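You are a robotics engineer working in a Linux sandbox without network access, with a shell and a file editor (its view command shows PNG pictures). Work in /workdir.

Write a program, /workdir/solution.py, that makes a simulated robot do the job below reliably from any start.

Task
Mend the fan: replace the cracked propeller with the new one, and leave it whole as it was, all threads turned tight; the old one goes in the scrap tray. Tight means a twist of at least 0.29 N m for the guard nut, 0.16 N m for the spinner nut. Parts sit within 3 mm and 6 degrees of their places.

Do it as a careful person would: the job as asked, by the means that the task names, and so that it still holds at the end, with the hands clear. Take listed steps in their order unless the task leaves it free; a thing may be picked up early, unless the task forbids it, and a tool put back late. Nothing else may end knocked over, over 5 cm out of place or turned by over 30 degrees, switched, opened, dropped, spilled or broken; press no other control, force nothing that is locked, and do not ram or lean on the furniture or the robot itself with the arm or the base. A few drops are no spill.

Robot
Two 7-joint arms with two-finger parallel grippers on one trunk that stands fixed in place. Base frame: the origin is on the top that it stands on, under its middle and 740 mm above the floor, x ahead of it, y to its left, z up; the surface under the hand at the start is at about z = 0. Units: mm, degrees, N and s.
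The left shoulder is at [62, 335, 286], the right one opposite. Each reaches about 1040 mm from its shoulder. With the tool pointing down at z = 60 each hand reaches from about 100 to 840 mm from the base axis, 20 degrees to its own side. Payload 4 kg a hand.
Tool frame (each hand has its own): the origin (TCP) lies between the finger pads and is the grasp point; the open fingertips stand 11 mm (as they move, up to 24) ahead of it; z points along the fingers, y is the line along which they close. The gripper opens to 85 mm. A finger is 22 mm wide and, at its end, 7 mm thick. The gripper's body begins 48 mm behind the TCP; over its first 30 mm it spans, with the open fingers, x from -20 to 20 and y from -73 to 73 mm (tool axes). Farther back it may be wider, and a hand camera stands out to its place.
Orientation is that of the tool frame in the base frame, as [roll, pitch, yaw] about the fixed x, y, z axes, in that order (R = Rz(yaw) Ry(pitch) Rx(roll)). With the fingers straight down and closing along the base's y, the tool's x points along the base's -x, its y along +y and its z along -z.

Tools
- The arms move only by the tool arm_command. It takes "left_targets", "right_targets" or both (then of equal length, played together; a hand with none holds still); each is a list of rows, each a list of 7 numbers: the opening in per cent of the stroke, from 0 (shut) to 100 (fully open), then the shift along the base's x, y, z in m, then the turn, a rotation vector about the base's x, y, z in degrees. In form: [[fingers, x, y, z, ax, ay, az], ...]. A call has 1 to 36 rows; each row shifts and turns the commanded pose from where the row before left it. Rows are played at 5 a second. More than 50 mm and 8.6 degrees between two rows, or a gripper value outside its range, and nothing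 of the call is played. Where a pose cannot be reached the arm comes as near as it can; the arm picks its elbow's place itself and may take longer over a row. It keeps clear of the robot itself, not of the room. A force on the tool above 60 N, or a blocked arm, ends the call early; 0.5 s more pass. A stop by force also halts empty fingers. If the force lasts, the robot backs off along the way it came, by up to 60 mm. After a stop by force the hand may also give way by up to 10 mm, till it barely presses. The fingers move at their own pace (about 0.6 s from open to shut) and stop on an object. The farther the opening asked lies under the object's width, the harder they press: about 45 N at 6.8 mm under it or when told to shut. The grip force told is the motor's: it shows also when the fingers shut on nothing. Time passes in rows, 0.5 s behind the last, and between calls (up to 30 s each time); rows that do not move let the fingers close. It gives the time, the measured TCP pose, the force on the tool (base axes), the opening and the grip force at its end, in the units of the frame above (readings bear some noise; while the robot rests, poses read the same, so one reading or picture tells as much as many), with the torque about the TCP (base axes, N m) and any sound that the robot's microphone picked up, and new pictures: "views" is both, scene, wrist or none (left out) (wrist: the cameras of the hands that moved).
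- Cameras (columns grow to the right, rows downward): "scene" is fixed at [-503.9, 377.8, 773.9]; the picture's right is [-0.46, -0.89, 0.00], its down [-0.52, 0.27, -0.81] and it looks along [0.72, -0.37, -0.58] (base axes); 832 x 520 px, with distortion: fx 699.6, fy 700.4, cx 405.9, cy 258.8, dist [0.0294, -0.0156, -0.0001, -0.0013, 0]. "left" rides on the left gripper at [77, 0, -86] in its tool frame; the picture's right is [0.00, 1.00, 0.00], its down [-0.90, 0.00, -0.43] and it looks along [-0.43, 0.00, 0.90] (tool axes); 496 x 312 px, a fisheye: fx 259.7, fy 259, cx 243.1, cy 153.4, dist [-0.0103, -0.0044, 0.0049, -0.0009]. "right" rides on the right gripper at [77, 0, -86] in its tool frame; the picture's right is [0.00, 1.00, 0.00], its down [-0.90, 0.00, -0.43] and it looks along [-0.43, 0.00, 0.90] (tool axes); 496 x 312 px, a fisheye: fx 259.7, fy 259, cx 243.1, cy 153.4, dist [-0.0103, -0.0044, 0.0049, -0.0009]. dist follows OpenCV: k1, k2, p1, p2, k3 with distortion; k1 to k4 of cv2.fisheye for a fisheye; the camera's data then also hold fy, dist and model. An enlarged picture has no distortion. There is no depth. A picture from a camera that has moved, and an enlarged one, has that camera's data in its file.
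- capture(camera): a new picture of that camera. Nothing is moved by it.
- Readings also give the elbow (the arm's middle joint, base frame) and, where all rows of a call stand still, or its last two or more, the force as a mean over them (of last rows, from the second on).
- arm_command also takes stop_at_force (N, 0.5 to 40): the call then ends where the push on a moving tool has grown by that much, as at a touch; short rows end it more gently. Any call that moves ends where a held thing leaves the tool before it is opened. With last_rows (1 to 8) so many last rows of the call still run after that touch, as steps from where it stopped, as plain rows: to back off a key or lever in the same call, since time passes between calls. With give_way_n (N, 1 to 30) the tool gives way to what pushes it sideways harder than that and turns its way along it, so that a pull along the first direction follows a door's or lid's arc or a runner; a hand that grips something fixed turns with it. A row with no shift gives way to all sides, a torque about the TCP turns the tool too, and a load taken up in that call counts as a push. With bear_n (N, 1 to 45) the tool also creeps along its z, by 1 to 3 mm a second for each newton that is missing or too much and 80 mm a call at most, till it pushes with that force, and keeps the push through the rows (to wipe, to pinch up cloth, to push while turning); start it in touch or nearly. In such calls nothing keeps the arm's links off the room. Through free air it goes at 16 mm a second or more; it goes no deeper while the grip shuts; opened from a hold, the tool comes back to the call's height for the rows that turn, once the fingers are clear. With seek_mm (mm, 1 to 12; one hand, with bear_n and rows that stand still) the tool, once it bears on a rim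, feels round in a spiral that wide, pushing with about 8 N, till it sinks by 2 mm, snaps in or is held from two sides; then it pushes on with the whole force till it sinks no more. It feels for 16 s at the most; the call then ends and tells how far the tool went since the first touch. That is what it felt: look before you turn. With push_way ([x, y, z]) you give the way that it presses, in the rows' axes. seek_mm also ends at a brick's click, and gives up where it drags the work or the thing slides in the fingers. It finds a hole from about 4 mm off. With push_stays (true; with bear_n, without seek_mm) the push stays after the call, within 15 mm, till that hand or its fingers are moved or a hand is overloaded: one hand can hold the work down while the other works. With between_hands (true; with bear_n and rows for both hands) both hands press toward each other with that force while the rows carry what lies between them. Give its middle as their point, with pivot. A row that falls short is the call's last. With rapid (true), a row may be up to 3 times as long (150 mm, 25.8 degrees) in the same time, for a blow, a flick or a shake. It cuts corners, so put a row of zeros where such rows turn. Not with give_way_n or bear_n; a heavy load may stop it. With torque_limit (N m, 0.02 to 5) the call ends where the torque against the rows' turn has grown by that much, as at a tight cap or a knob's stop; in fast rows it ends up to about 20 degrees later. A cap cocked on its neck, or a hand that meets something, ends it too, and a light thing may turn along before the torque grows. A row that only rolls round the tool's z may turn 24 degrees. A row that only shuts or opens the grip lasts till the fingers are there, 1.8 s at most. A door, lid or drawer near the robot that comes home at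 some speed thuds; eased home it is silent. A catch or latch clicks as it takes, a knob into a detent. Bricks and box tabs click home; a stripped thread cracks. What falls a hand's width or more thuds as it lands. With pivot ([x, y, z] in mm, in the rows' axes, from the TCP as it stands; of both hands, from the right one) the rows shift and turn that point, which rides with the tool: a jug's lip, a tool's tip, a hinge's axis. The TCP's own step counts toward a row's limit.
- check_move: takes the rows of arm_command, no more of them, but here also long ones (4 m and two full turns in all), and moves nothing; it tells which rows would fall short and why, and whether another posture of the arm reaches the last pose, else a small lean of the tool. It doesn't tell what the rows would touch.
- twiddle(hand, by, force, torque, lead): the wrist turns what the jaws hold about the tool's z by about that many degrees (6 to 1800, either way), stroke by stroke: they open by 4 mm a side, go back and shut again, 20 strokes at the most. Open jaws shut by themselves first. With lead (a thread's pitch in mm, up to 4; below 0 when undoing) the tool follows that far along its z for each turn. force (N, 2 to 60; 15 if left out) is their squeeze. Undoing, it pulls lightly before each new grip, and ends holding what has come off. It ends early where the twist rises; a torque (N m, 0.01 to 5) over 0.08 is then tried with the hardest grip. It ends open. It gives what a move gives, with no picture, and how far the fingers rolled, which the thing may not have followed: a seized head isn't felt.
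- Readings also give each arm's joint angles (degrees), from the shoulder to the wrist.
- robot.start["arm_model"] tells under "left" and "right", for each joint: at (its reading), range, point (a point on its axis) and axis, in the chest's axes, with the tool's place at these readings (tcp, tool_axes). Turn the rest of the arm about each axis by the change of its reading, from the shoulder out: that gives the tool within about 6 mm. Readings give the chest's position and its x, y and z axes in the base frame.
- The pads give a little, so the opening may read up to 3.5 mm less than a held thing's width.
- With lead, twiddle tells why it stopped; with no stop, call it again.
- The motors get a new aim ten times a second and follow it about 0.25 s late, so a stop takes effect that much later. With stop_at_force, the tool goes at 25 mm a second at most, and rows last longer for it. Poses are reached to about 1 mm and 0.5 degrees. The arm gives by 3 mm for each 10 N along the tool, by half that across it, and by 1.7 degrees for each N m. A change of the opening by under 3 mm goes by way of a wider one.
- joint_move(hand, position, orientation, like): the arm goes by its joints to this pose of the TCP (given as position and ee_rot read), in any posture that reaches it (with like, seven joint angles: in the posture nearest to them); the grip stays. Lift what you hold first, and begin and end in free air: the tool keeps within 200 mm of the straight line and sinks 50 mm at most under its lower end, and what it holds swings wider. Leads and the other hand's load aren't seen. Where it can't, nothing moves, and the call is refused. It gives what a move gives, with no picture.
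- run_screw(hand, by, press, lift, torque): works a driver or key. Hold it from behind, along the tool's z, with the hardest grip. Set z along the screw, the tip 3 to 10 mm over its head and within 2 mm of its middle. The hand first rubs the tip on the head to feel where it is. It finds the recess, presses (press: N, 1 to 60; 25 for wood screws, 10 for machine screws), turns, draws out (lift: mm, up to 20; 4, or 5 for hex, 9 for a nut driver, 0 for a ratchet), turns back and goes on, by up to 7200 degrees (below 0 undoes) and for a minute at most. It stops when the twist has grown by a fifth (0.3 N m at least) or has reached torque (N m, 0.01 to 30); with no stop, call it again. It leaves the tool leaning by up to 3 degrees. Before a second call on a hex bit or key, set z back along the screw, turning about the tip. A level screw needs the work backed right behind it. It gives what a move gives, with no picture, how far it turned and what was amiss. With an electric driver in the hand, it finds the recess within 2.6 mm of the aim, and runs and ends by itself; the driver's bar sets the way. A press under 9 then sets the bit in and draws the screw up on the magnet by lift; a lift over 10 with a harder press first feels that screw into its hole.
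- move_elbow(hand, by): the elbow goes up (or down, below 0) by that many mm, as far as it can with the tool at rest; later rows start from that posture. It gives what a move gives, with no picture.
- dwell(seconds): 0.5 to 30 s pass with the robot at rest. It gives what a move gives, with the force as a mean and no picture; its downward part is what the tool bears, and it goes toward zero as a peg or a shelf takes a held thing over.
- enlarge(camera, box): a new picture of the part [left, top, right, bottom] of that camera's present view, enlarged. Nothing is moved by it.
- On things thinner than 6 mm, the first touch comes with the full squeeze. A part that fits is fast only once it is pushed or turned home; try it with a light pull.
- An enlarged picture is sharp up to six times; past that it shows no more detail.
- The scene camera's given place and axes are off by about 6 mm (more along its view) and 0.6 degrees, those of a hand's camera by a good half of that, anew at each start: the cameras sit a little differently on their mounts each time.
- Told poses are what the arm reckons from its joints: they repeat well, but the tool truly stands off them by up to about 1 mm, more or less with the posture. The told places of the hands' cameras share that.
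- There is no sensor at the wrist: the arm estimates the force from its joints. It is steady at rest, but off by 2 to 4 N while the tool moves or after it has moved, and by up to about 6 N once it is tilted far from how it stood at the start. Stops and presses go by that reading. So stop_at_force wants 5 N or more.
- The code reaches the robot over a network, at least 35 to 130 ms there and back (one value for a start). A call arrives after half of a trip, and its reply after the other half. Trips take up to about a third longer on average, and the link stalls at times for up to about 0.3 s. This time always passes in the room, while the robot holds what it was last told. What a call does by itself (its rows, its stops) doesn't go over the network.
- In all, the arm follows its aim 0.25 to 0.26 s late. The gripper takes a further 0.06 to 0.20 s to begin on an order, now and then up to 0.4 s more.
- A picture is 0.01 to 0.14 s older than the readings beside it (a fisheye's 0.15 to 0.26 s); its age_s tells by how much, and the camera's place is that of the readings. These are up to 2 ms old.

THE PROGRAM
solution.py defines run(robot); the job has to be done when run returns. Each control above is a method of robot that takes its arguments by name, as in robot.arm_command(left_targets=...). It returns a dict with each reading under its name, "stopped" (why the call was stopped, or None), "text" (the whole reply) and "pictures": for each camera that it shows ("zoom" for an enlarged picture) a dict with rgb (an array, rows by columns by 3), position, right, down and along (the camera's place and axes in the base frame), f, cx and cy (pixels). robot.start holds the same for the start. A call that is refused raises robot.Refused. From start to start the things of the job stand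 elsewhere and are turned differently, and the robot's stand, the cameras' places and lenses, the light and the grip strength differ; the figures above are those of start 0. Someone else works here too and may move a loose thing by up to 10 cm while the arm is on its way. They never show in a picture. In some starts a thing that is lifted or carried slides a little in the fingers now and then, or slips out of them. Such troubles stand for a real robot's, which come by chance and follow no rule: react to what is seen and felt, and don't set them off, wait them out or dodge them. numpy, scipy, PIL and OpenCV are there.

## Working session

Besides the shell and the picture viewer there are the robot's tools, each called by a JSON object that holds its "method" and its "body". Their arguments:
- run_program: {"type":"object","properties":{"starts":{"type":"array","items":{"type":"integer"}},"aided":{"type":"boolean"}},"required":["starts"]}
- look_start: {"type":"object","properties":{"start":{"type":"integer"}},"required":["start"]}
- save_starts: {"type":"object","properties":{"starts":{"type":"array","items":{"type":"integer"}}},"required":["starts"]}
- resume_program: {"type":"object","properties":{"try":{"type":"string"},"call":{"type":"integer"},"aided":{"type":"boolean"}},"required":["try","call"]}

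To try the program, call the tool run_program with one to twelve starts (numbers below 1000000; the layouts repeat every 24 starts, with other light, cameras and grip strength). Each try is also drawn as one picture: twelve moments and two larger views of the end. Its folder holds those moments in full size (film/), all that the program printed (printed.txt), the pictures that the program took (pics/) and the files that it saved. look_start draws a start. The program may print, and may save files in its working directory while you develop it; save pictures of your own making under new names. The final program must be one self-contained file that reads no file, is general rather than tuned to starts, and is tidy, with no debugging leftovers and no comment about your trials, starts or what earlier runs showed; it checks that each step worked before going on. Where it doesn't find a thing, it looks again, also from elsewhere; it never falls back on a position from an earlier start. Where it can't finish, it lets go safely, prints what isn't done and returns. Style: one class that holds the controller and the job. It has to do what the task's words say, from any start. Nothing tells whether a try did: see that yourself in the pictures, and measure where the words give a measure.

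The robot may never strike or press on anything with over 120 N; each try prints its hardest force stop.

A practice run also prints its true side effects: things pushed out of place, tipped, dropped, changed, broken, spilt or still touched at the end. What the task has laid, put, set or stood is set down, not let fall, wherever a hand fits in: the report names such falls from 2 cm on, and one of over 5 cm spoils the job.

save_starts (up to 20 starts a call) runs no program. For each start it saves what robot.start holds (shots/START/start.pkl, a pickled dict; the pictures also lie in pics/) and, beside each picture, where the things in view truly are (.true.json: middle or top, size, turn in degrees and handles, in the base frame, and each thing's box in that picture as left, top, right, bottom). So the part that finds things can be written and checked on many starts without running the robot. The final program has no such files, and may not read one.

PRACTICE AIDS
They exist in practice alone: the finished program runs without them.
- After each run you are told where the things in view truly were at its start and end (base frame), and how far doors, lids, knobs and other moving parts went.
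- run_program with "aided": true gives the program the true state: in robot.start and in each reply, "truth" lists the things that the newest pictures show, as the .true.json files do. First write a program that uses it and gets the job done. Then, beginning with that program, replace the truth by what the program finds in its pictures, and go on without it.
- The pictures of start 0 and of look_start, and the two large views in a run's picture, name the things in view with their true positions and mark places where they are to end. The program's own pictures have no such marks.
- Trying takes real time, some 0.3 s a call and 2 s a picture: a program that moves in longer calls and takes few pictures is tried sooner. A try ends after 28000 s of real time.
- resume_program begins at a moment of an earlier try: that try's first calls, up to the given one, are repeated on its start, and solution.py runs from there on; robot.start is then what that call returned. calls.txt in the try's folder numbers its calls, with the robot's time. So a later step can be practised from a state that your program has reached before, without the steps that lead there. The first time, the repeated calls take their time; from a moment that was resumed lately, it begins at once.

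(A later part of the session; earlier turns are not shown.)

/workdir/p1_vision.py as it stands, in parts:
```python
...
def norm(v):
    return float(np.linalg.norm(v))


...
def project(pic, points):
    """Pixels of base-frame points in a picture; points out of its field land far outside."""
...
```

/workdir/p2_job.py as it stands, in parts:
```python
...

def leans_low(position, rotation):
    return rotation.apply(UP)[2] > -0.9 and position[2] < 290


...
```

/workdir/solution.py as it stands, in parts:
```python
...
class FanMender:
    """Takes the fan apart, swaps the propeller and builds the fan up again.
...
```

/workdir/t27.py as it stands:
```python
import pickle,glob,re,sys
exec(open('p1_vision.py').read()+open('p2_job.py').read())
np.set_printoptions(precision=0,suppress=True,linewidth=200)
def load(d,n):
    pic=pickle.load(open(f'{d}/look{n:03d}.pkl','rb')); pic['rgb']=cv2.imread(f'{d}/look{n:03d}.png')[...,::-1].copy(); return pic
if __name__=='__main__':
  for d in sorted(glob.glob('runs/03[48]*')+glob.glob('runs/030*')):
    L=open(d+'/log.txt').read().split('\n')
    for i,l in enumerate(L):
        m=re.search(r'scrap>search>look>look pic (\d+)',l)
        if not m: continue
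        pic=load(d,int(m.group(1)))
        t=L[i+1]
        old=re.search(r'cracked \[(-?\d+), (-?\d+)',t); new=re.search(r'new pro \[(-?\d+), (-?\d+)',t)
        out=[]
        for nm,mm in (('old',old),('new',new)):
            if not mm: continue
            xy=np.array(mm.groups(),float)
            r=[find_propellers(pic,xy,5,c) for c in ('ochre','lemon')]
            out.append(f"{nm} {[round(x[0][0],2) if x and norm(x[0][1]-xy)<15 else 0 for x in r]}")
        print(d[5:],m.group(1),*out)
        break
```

```bash
cd /workdir; md5sum solution.py runs/053_start204/solution.py runs/052_start192/solution.py; for r in 204 207; do echo "## $r"; grep -i 'twiddle' runs/053_start$r/calls.txt | cut -c1-220; ls runs/053_start$r/pics | tail -8; done; echo '## 209'; head -3 runs/053_start209/calls.txt | cut -c1-250; echo; cat runs/05[23]_start*/calls.txt | sed -E 's/[0-9.-]+/N/g' | cut -c1-140 | sort | uniq -c | sort -rn | head -30
```

```text
d7852111e5945f11d32bec1988a6cb0c  solution.py
d7852111e5945f11d32bec1988a6cb0c  runs/053_start204/solution.py
d7852111e5945f11d32bec1988a6cb0c  runs/052_start192/solution.py
## 204
126 266.0 s twiddle
128 331.5 s twiddle
130 397.1 s twiddle
132 412.1 s twiddle
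194 545.6 s twiddle
243 646.8 s twiddle
245 675.1 s twiddle
247 703.5 s twiddle
249 731.8 s twiddle
251 760.1 s twiddle
253 797.3 s twiddle
435_zoom.json
435_zoom.png
452_left.json
452_left.png
455_zoom.json
455_zoom.png
457_zoom.json
457_zoom.png
## 207
125 269.5 s twiddle
127 334.8 s twiddle
129 399.8 s twiddle
131 415.3 s twiddle
189 524.2 s twiddle
241 629.6 s twiddle
243 657.9 s twiddle
245 686.2 s twiddle
247 715.1 s twiddle
249 743.4 s twiddle
251 780.9 s twiddle
372_zoom.json
372_zoom.png
390_left.json
390_left.png
393_zoom.json
393_zoom.png
395_zoom.json
395_zoom.png
## 209
1 5.5 s arm_command
2 11.0 s arm_command
3 11.1 s capture

   7580 N N s arm_command
    716 N N s enlarge
    338 N N s capture
    257 N N s twiddle
     40 N N s joint_move
```

```bash
cd /workdir; for r in 204 207; do ls runs/053_start$r/film | tr '\n' ' '; echo; done; python3 - <<'E'
import cv2,glob,numpy as np
ims=[]
for r in (204,207):
    d=f'runs/053_start{r}'
    f=sorted(glob.glob(d+'/pics/*_left.png'))[-1]
    a=cv2.imread(f)[10:210,143:343]; a=cv2.resize(a,(500,500),interpolation=cv2.INTER_CUBIC)
    z=sorted(glob.glob(d+'/pics/*_zoom.png'))
    row=[a]+[cv2.resize(cv2.imread(g),(500,500)) for g in z[-2:]]
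    ims.append(np.hstack(row))
cv2.imwrite('m.png',np.vstack(ims))
E
ls runs/053_start209/pics | grep png | tr '\n' ' '; sed -n 190,250p runs/053_start209/calls.txt | awk '{printf "%s:%s:%s ",$1,$2,substr($4,1,3)}'
```

```text
00_0s.png 01_20s.png 02_57s.png 03_81s.png 04_104s.png 05_134s.png 06_178s.png 07_397s.png 08_493s.png 09_647s.png 10_896s.png 11_1058s.png 
00_0s.png 01_20s.png 02_50s.png 03_75s.png 04_99s.png 05_130s.png 06_173s.png 07_335s.png 08_473s.png 09_584s.png 10_781s.png 11_936s.png 
000_left.png 000_right.png 000_scene.png 005_scene.png 007_left.png 009_left.png 011_right.png 014_right.png 018_left.png 021_left.png 024_left.png 029_right.png 032_right.png 035_right.png 040_zoom.png 056_zoom.png 061_zoom.png 078_zoom.png 083_zoom.png 099_zoom.png 104_zoom.png 121_zoom.png 142_zoom.png 170_zoom.png 187_zoom.png 191_zoom.png 208_zoom.png 211_zoom.png 213_zoom.png 227_zoom.png 230_zoom.png 233_zoom.png 234_zoom.png 235_zoom.png 240_zoom.png 242_zoom.png 243_zoom.png 244_zoom.png 254_zoom.png 256_zoom.png 258_zoom.png 259_zoom.png 262_zoom.png 287_zoom.png 306_zoom.png 339_zoom.png 340_left.png 355_left.png 360_zoom.png 377_zoom.png 393_zoom.png 408_zoom.png 424_right.png 426_zoom.png 428_zoom.png 190:500.6:arm 191:501.7:arm 192:501.8:enl 193:504.2:arm 194:509.0:arm 195:509.1:enl 196:513.6:arm 197:513.8:enl 198:514.0:enl 199:514.1:enl 200:517.5:arm 201:519.1:arm 202:521.5:arm 203:523.8:arm 204:523.9:enl 205:526.2:arm 206:526.3:enl 207:526.6:enl 208:526.7:enl 209:529.1:arm 210:530.4:arm 211:533.0:arm 212:534.2:arm 213:537.2:arm 214:539.4:arm 215:542.0:arm 216:544.8:arm 217:544.9:enl 218:547.5:arm 219:547.6:enl 220:549.7:arm 221:549.9:enl 222:550.0:enl 223:554.6:arm 224:555.6:arm 225:555.7:enl 226:557.0:arm 227:558.0:arm 228:559.0:arm 229:560.7:arm 230:561.7:arm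 231:562.7:arm 232:563.7:arm 233:565.2:arm 234:566.6:arm 235:567.7:arm 236:571.3:arm 237:572.4:arm 238:573.4:arm 239:574.4:arm 240:575.8:arm 241:578.3:arm 242:579.5:arm 243:581.0:arm 244:582.4:arm 245:584.8:arm 246:588.0:arm 247:591.9:arm 248:593.9:arm 249:594.0:enl 250:595.2:arm 
```

View /workdir/m.png

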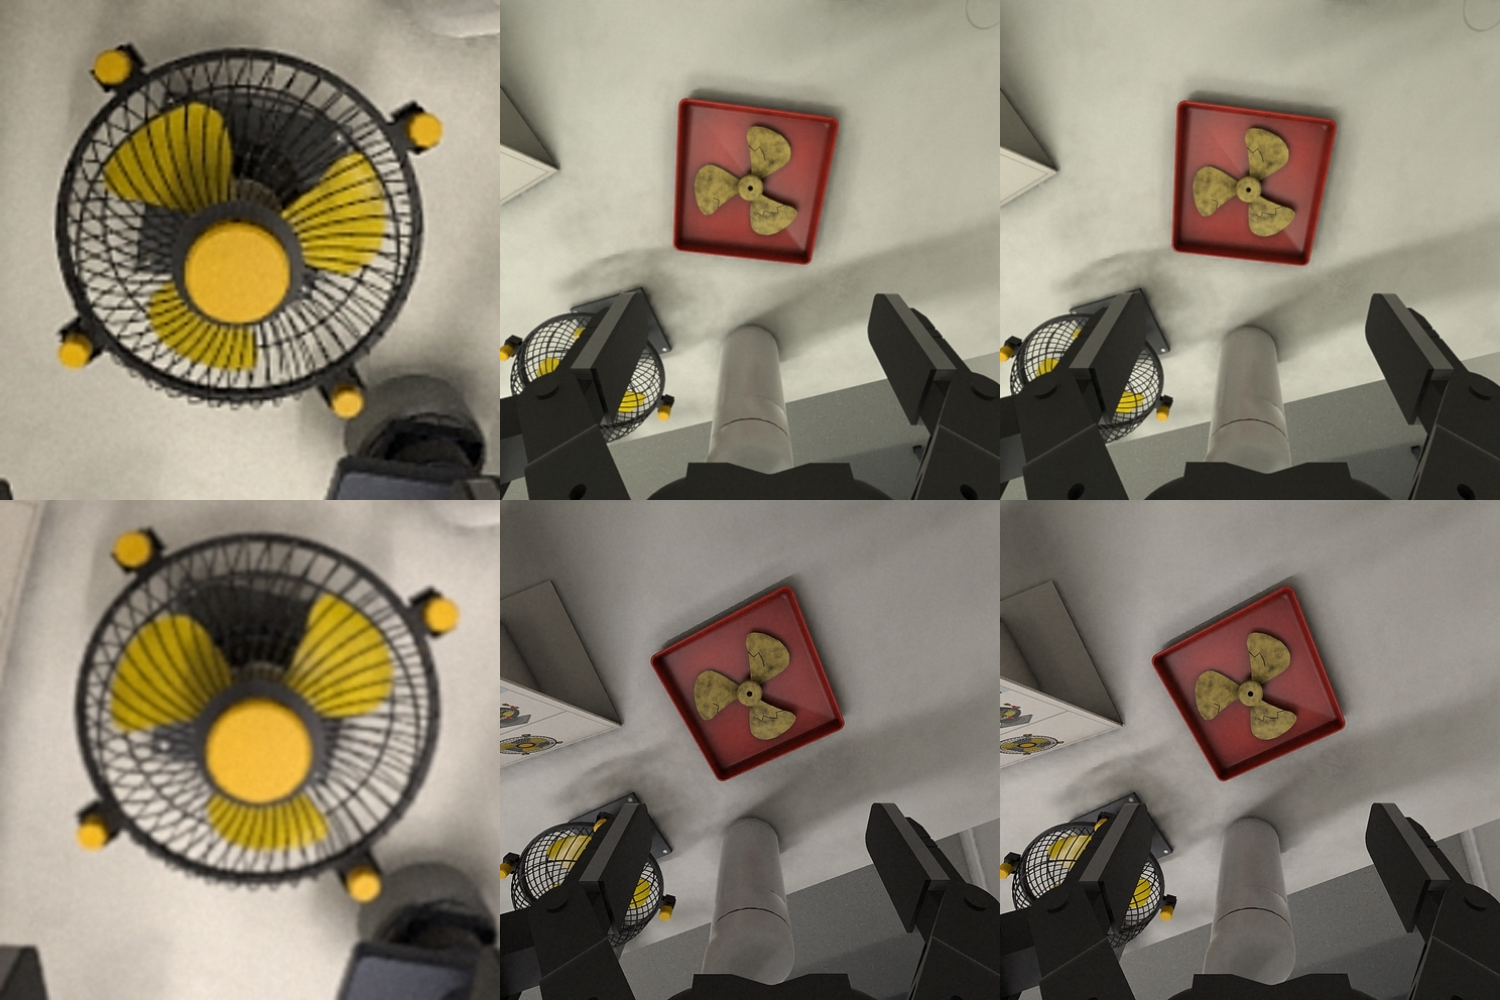

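```bash
cd /workdir; cat > t50.py <<'E'
import json
from t27 import *
ims=[]
for r,first in ((204,300),(207,278)):
    d=f'runs/053_start{r}'; row=[]
    for f in sorted(glob.glob(d+'/pics/*.png')):
        n=int(f.split('/')[-1][:3])
        if n<first or len(row)>=4: continue
        j=json.load(open(f[:-4]+'.json'))
        try: pic={k:(np.array(v) if isinstance(v,list) else v) for k,v in j.items()}; uv=project(pic,np.array([160,-150,135.]))
        except Exception as e: print(f,e,list(j)); break
        im=cv2.imread(f); h,w=im.shape[:2]
        off=norm(pic['position'][:2]-(160,-150))
        if 20<uv[0]<w-20 and 20<uv[1]<h-20 and off>110:
            s=int(pic['f']*70/norm(pic['position']-(160,-150,135)))
            c=cv2.getRectSubPix(im,(2*s,2*s),tuple(map(float,uv))); c=cv2.resize(c,(350,350),interpolation=cv2.INTER_CUBIC)
            cv2.putText(c,f'{r} {n}',(4,18),0,.6,(255,0,255),2); row.append(c)
    ims.append(np.hstack(row+[np.zeros((350,350,3),np.uint8)]*(4-len(row))))
cv2.imwrite('m.png',np.vstack(ims))
E
python3 t50.py
```

```text
(no output)
```

View /workdir/m.png

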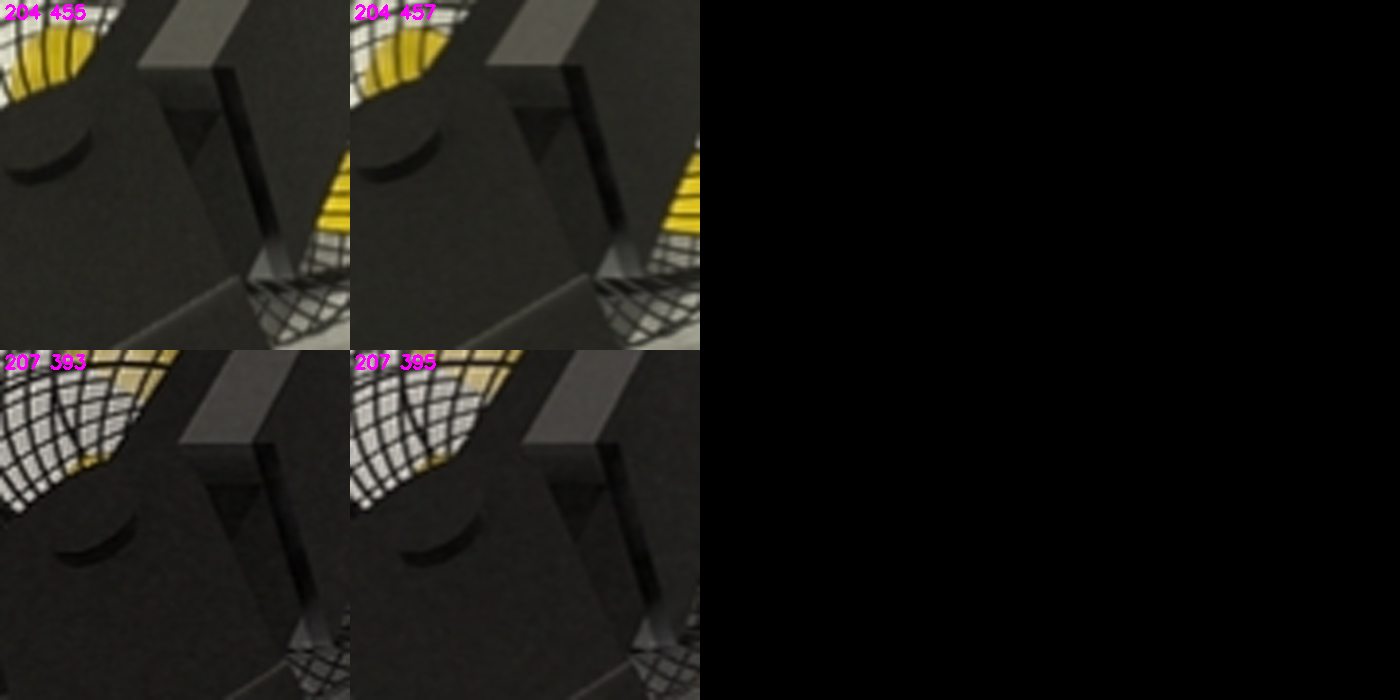

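```bash
cd /workdir; cp solution.py final_d785.py; cat > pr.py <<'E'
def run(robot):
    s=robot.start
    print(s['left_position'],s['right_position'])
    for move in ([[100,0,-0.04,0,0,0,0]]*10, [[100,0,-0.03,0,0,0,0]]*3):
        robot.arm_command(left_targets=move+[[100,0,0,0,0,0,0]]*2)
        for cam in ('left','right','scene'):
            r=robot.capture(camera=cam); T=r['truth']; T=T['things'] if isinstance(T,dict) else T
            print(cam,[(t['name'],t['centre'],t['yaw']) for t in T if t['name'].startswith(('spinner','thrust'))])
E
cp pr.py solution.py
```

```text
(no output)
```

{"method": "resume_program", "body": {"try": "053_start204", "call": 413, "aided": true}}

```text
start 204: the program ran to its end; ended at 1063 s after 8 calls; force stops 0; side effects: none; picture: runs/054_start204/film.png
truly, at the start (base frame, mm): lower wire guard middle [160.0, -150.0, 90.0], turned -90.0 degrees; new propeller middle [81.0, -533.0, 13.0], turned 81.0 degrees; domed wire guard middle [160.0, -150.0, 137.0], turned -90.0 degrees; guard nut middle [160.0, -150.0, 79.0], turned -90.0 degrees; spinner nut middle [160.0, -150.0, 135.0], turned -90.0 degrees; rim pin middle [232.0, -222.0, 111.0], turned -90.0 degrees; rim pin middle [232.0, -78.0, 111.0], turned -90.0 degrees; rim pin middle [88.0, -78.0, 111.0], turned -90.0 degrees; rim pin middle [88.0, -222.0, 111.0], turned -90.0 degrees; cracked propeller middle [157.0, -155.0, 107.0], turned -90.0 degrees; scrap top [315.0, -412.0, 4.0], turned -114.0 degrees; leaflet middle [469.0, 47.0, 133.0], turned -80.0 degrees; scrap tray middle [315.0, -412.0, 15.0], turned -114.0 degrees
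truly, at the end (base frame, mm): lower wire guard middle [160.0, -150.0, 90.0], turned -90.0 degrees; new propeller middle [155.0, -149.0, 107.0], turned -164.0 degrees; domed wire guard middle [160.0, -150.0, 137.0], turned -90.0 degrees; guard nut middle [160.0, -150.0, 79.0], turned -125.0 degrees; rim pin middle [232.0, -222.0, 111.0], turned -90.0 degrees; rim pin middle [232.0, -78.0, 111.0], turned 116.0 degrees; rim pin middle [88.0, -78.0, 111.0], turned -90.0 degrees; rim pin middle [88.0, -222.0, 111.0], turned -90.0 degrees; cracked propeller middle [311.0, -410.0, 17.0], turned -169.0 degrees; scrap top [315.0, -412.0, 4.0], turned -114.0 degrees; leaflet middle [469.0, 47.0, 133.0], turned -80.0 degrees; scrap tray middle [315.0, -412.0, 15.0], turned -114.0 degrees
[339.6, 330.3, 429.9] [301.0, -470.5, 430.0]
left [('spinner nut', [160.0, -150.0, 135.0], -98.0)]
right []
scene []
left []
right []
scene []
```

{"method": "resume_program", "body": {"try": "053_start207", "call": 353, "aided": true}}

```text
start 207: the program ran to its end; ended at 941 s after 8 calls; force stops 0; side effects: none; picture: runs/055_start207/film.png
truly, at the start (base frame, mm): lower wire guard middle [160.0, -150.0, 90.0], turned -90.0 degrees; new propeller middle [78.0, -533.0, 13.0], turned -177.0 degrees; domed wire guard middle [160.0, -150.0, 137.0], turned -90.0 degrees; guard nut middle [160.0, -150.0, 79.0], turned -90.0 degrees; spinner nut middle [160.0, -150.0, 135.0], turned -90.0 degrees; rim pin middle [232.0, -222.0, 111.0], turned -90.0 degrees; rim pin middle [232.0, -78.0, 111.0], turned -90.0 degrees; rim pin middle [88.0, -78.0, 111.0], turned -90.0 degrees; rim pin middle [88.0, -222.0, 111.0], turned -90.0 degrees; cracked propeller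 middle [157.0, -155.0, 107.0], turned -90.0 degrees; scrap top [284.0, -436.0, 4.0], turned -89.0 degrees; leaflet middle [435.0, -55.0, 133.0], turned -97.0 degrees; scrap tray middle [284.0, -436.0, 15.0], turned -89.0 degrees
truly, at the end (base frame, mm): lower wire guard middle [160.0, -150.0, 90.0], turned -90.0 degrees; new propeller middle [164.0, -154.0, 107.0], turned -19.0 degrees; domed wire guard middle [160.0, -150.0, 137.0], turned -90.0 degrees; guard nut middle [160.0, -150.0, 79.0], turned -114.0 degrees; rim pin middle [232.0, -222.0, 111.0], turned -90.0 degrees; rim pin middle [232.0, -78.0, 111.0], turned -90.0 degrees; rim pin middle [88.0, -78.0, 111.0], turned -90.0 degrees; rim pin middle [88.0, -222.0, 111.0], turned -91.0 degrees; cracked propeller middle [279.0, -433.0, 17.0], turned -176.0 degrees; scrap top [284.0, -436.0, 4.0], turned -89.0 degrees; leaflet middle [435.0, -55.0, 133.0], turned -97.0 degrees; scrap tray middle [284.0, -436.0, 15.0], turned -89.0 degrees
[339.7, 329.9, 429.2] [301.6, -469.9, 429.9]
left [('spinner nut', [160.0, -150.0, 135.0], -100.0)]
right []
scene []
left []
right []
scene []
```

```bash
cd /workdir; cp final_d785.py solution.py; md5sum solution.py; sed -n 205,218p runs/053_start209/calls.txt; python3 - <<'E'
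import json
for n in (208,211,213,227,230,233,234,235,240,242,243,244,254):
    j=json.load(open(f'runs/053_start209/pics/{n:03d}_zoom.json')); print(n,[round(v) for v in j['position']])
E
cat runs/05[23]_start*/printed.txt | grep -v mended | sed -E 's/^[^:]*: //; s/pin [1-4]/pin/' | sort | uniq -c; grep -l slipped runs/05[23]_start*/printed.txt | wc -l; grep -l 'does not stand' runs/05[23]_start*/printed.txt | wc -l
```

```text
d7852111e5945f11d32bec1988a6cb0c  solution.py
205 526.2 s arm_command
206 526.3 s enlarge
207 526.6 s enlarge
208 526.7 s enlarge
209 529.1 s arm_command
210 530.4 s arm_command
211 533.0 s arm_command
212 534.2 s arm_command
213 537.2 s arm_command
214 539.4 s arm_command
215 542.0 s arm_command
216 544.8 s arm_command
217 544.9 s enlarge
218 547.5 s arm_command
208 [405, -18, 178]
211 [399, -25, 424]
213 [399, -25, 424]
227 [146, -196, 172]
230 [10, -163, 423]
233 [187, -201, 422]
234 [187, -201, 422]
235 [187, -201, 422]
240 [94, -170, 424]
242 [257, -246, 423]
243 [257, -246, 423]
244 [257, -246, 423]
254 [168, -202, 419]
      1 the dome does not stand where it did
      3 the dome slipped from the fingers
      1 the left arm did not get through
      3 the new propeller does not stand where it did
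      1 the old propeller slipped from the fingers
      2 the pin does not stand where it did
      4 the pin slipped from the fingers
      1 the spinner nut does not stand where it did
5
7
```

```bash
cd /workdir; cat > pr.py <<'E'
def run(robot):
    print(robot.start['text'][:1400])
E
cp pr.py solution.py
```

```text
(no output)
```

{"method": "resume_program", "body": {"try": "053_start209", "call": 211}}

```text
start 209: the program ran to its end; ended at 533 s after 0 calls; force stops 0; side effects: fa new is still touched; picture: runs/056_start209/film.png
truly, at the start (base frame, mm): lower wire guard middle [160.0, 150.0, 90.0], turned -90.0 degrees; new propeller middle [78.0, -164.0, 13.0], turned -44.0 degrees; domed wire guard middle [160.0, 150.0, 137.0], turned -90.0 degrees; guard nut middle [160.0, 150.0, 79.0], turned -90.0 degrees; spinner nut middle [160.0, 150.0, 135.0], turned -90.0 degrees; rim pin middle [232.0, 78.0, 111.0], turned -90.0 degrees; rim pin middle [232.0, 222.0, 111.0], turned -90.0 degrees; rim pin middle [88.0, 222.0, 111.0], turned -90.0 degrees; rim pin middle [88.0, 78.0, 111.0], turned -90.0 degrees; cracked propeller middle [157.0, 145.0, 107.0], turned -90.0 degrees; scrap top [349.0, -68.0, 4.0], turned -90.0 degrees; leaflet middle [478.0, 413.0, 133.0], turned -92.0 degrees; scrap tray middle [349.0, -68.0, 15.0], turned -90.0 degrees
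truly, at the end (base frame, mm): lower wire guard middle [160.0, 150.0, 90.0], turned -90.0 degrees; new propeller middle [87.0, -263.0, 17.0], turned -44.0 degrees; thrust washer middle [360.0, 111.0, 3.0], turned -173.0 degrees; domed wire guard middle [216.0, 545.0, 33.0], turned 26.0 degrees; guard nut middle [160.0, 150.0, 79.0], turned -122.0 degrees; spinner nut middle [501.0, 81.0, 9.0], turned -175.0 degrees; rim pin middle [322.0, 121.0, 14.0], turned 120.0 degrees; rim pin middle [267.0, 277.0, 14.0], turned -64.0 degrees; rim pin middle [142.0, -15.0, 14.0], turned -89.0 degrees; rim pin middle [157.0, -63.0, 14.0], turned -110.0 degrees; cracked propeller middle [343.0, -73.0, 17.0], turned -126.0 degrees; scrap top [349.0, -68.0, 4.0], turned -90.0 degrees; scrap tray middle [349.0, -68.0, 15.0], turned -90.0 degrees
time_s: 533.0
left_position: [88.5, -206.6, 34.4]
left_ee_rot: [-179.6, 0.1, 32.9]
left_wrist_force: [1.1, -0.5, 0.8]
left_wrist_torque: [0.11, 0.12, 0.06]
left_gripper_width: 0.0
left_finger_force: 25.9
left_joint angles: [78.5, 49.7, -14.2, 85.7, 14.5, 46.7, -130.8]
left_elbow: [128.9, 18.0, 559.0]
right_position: [340.2, -329.4, 430.7]
right_ee_rot: [179.9, 0.0, -0.3]
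right_wrist_force: [0.4, -1.1, 0.6]
right_wrist_torque: [0.04, -0.07, -0.22]
right_gripper_width: 70.7
right_finger_force: 0.1
right_joint angles: [28.2, -5.6, 24.7, 88.7, 2.5, 96.4, -3.6]
right_elbow: [29.0, -354.0, 704.9]
left joints allow a turn about the tool's z of: [80.0, -80.0]
chest position: [0.0, -0.0, 285.8]
chest axes: [[1.0, 0.0, 0.0], [0.0, 1.0, 0.0], [0.0, 0.0, 1.0]]
stopped in row 10 (left hand): the force on the tool changed by as much as was asked; the commanded pose now lies on the row's line, as far along as the tool got
```

```bash
cd /workdir; python3 - <<'E'
s=open('final_d785.py').read()
s=s.replace("def run(robot):\n    FanMender(robot).run()","def run(robot):\n    if robot.start['time_s'] > 0:\n        return print(robot.start['text'][:1400])\n    FanMender(robot).run()")
open('solution.py','w').write(s)
E
tail -5 solution.py
```

```text
def run(robot):
    if robot.start['time_s'] > 0:
        return print(robot.start['text'][:1400])
    FanMender(robot).run()
```

{"method": "resume_program", "body": {"try": "053_start209", "call": 201}}

```text
start 209: the program ran to its end; ended at 519 s after 0 calls; force stops 0; side effects: none; picture: runs/057_start209/film.png
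truly, at the start (base frame, mm): lower wire guard middle [160.0, 150.0, 90.0], turned -90.0 degrees; new propeller middle [78.0, -164.0, 13.0], turned -44.0 degrees; domed wire guard middle [160.0, 150.0, 137.0], turned -90.0 degrees; guard nut middle [160.0, 150.0, 79.0], turned -90.0 degrees; spinner nut middle [160.0, 150.0, 135.0], turned -90.0 degrees; rim pin middle [232.0, 78.0, 111.0], turned -90.0 degrees; rim pin middle [232.0, 222.0, 111.0], turned -90.0 degrees; rim pin middle [88.0, 222.0, 111.0], turned -90.0 degrees; rim pin middle [88.0, 78.0, 111.0], turned -90.0 degrees; cracked propeller middle [157.0, 145.0, 107.0], turned -90.0 degrees; scrap top [349.0, -68.0, 4.0], turned -90.0 degrees; leaflet middle [478.0, 413.0, 133.0], turned -92.0 degrees; scrap tray middle [349.0, -68.0, 15.0], turned -90.0 degrees
truly, at the end (base frame, mm): lower wire guard middle [160.0, 150.0, 90.0], turned -90.0 degrees; new propeller middle [88.0, -263.0, 13.0], turned -44.0 degrees; thrust washer middle [360.0, 111.0, 3.0], turned -173.0 degrees; domed wire guard middle [216.0, 545.0, 33.0], turned 26.0 degrees; guard nut middle [160.0, 150.0, 79.0], turned -122.0 degrees; spinner nut middle [501.0, 81.0, 9.0], turned -175.0 degrees; rim pin middle [322.0, 121.0, 14.0], turned 120.0 degrees; rim pin middle [267.0, 277.0, 14.0], turned -64.0 degrees; rim pin middle [142.0, -15.0, 14.0], turned -89.0 degrees; rim pin middle [157.0, -63.0, 14.0], turned -110.0 degrees; cracked propeller middle [343.0, -73.0, 17.0], turned -126.0 degrees; scrap top [349.0, -68.0, 4.0], turned -90.0 degrees; scrap tray middle [349.0, -68.0, 15.0], turned -90.0 degrees
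time_s: 519.1
left_position: [102.7, -223.1, 95.2]
left_ee_rot: [179.7, 18.0, 21.5]
left_wrist_force: [-0.3, -0.7, -0.1]
left_wrist_torque: [0.11, -0.14, -0.04]
left_gripper_width: 47.9
left_finger_force: 0.0
left_joint angles: [62.0, 46.5, -23.8, 85.2, -0.8, 47.4, -99.4]
left_elbow: [207.9, 65.0, 578.0]
right_position: [340.2, -329.4, 430.7]
right_ee_rot: [179.9, 0.0, -0.3]
right_wrist_force: [-0.2, -0.8, 0.4]
right_wrist_torque: [0.23, -0.08, -0.14]
right_gripper_width: 70.7
right_finger_force: 0.1
right_joint angles: [28.2, -5.6, 24.7, 88.7, 2.5, 96.4, -3.6]
right_elbow: [29.0, -354.0, 704.9]
left joints allow a turn about the tool's z of: [110.0, -110.0]
chest position: [0.0, -0.0, 285.8]
chest axes: [[1.0, 0.0, 0.0], [0.0, 1.0, 0.0], [0.0, 0.0, 1.0]]
```

```bash
cd /workdir; cp final_d785.py solution.py; md5sum solution.py runs/053_start215/solution.py; tail -3 solution.py
```

```text
d7852111e5945f11d32bec1988a6cb0c  solution.py
d7852111e5945f11d32bec1988a6cb0c  runs/053_start215/solution.py

def run(robot):
    FanMender(robot).run()
```

```bash
cd /workdir && md5sum solution.py final_d785.py && python3 -m py_compile solution.py && echo compiled && wc -l solution.py
```

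```text
d7852111e5945f11d32bec1988a6cb0c  solution.py
d7852111e5945f11d32bec1988a6cb0c  final_d785.py
compiled
1575 solution.py
```

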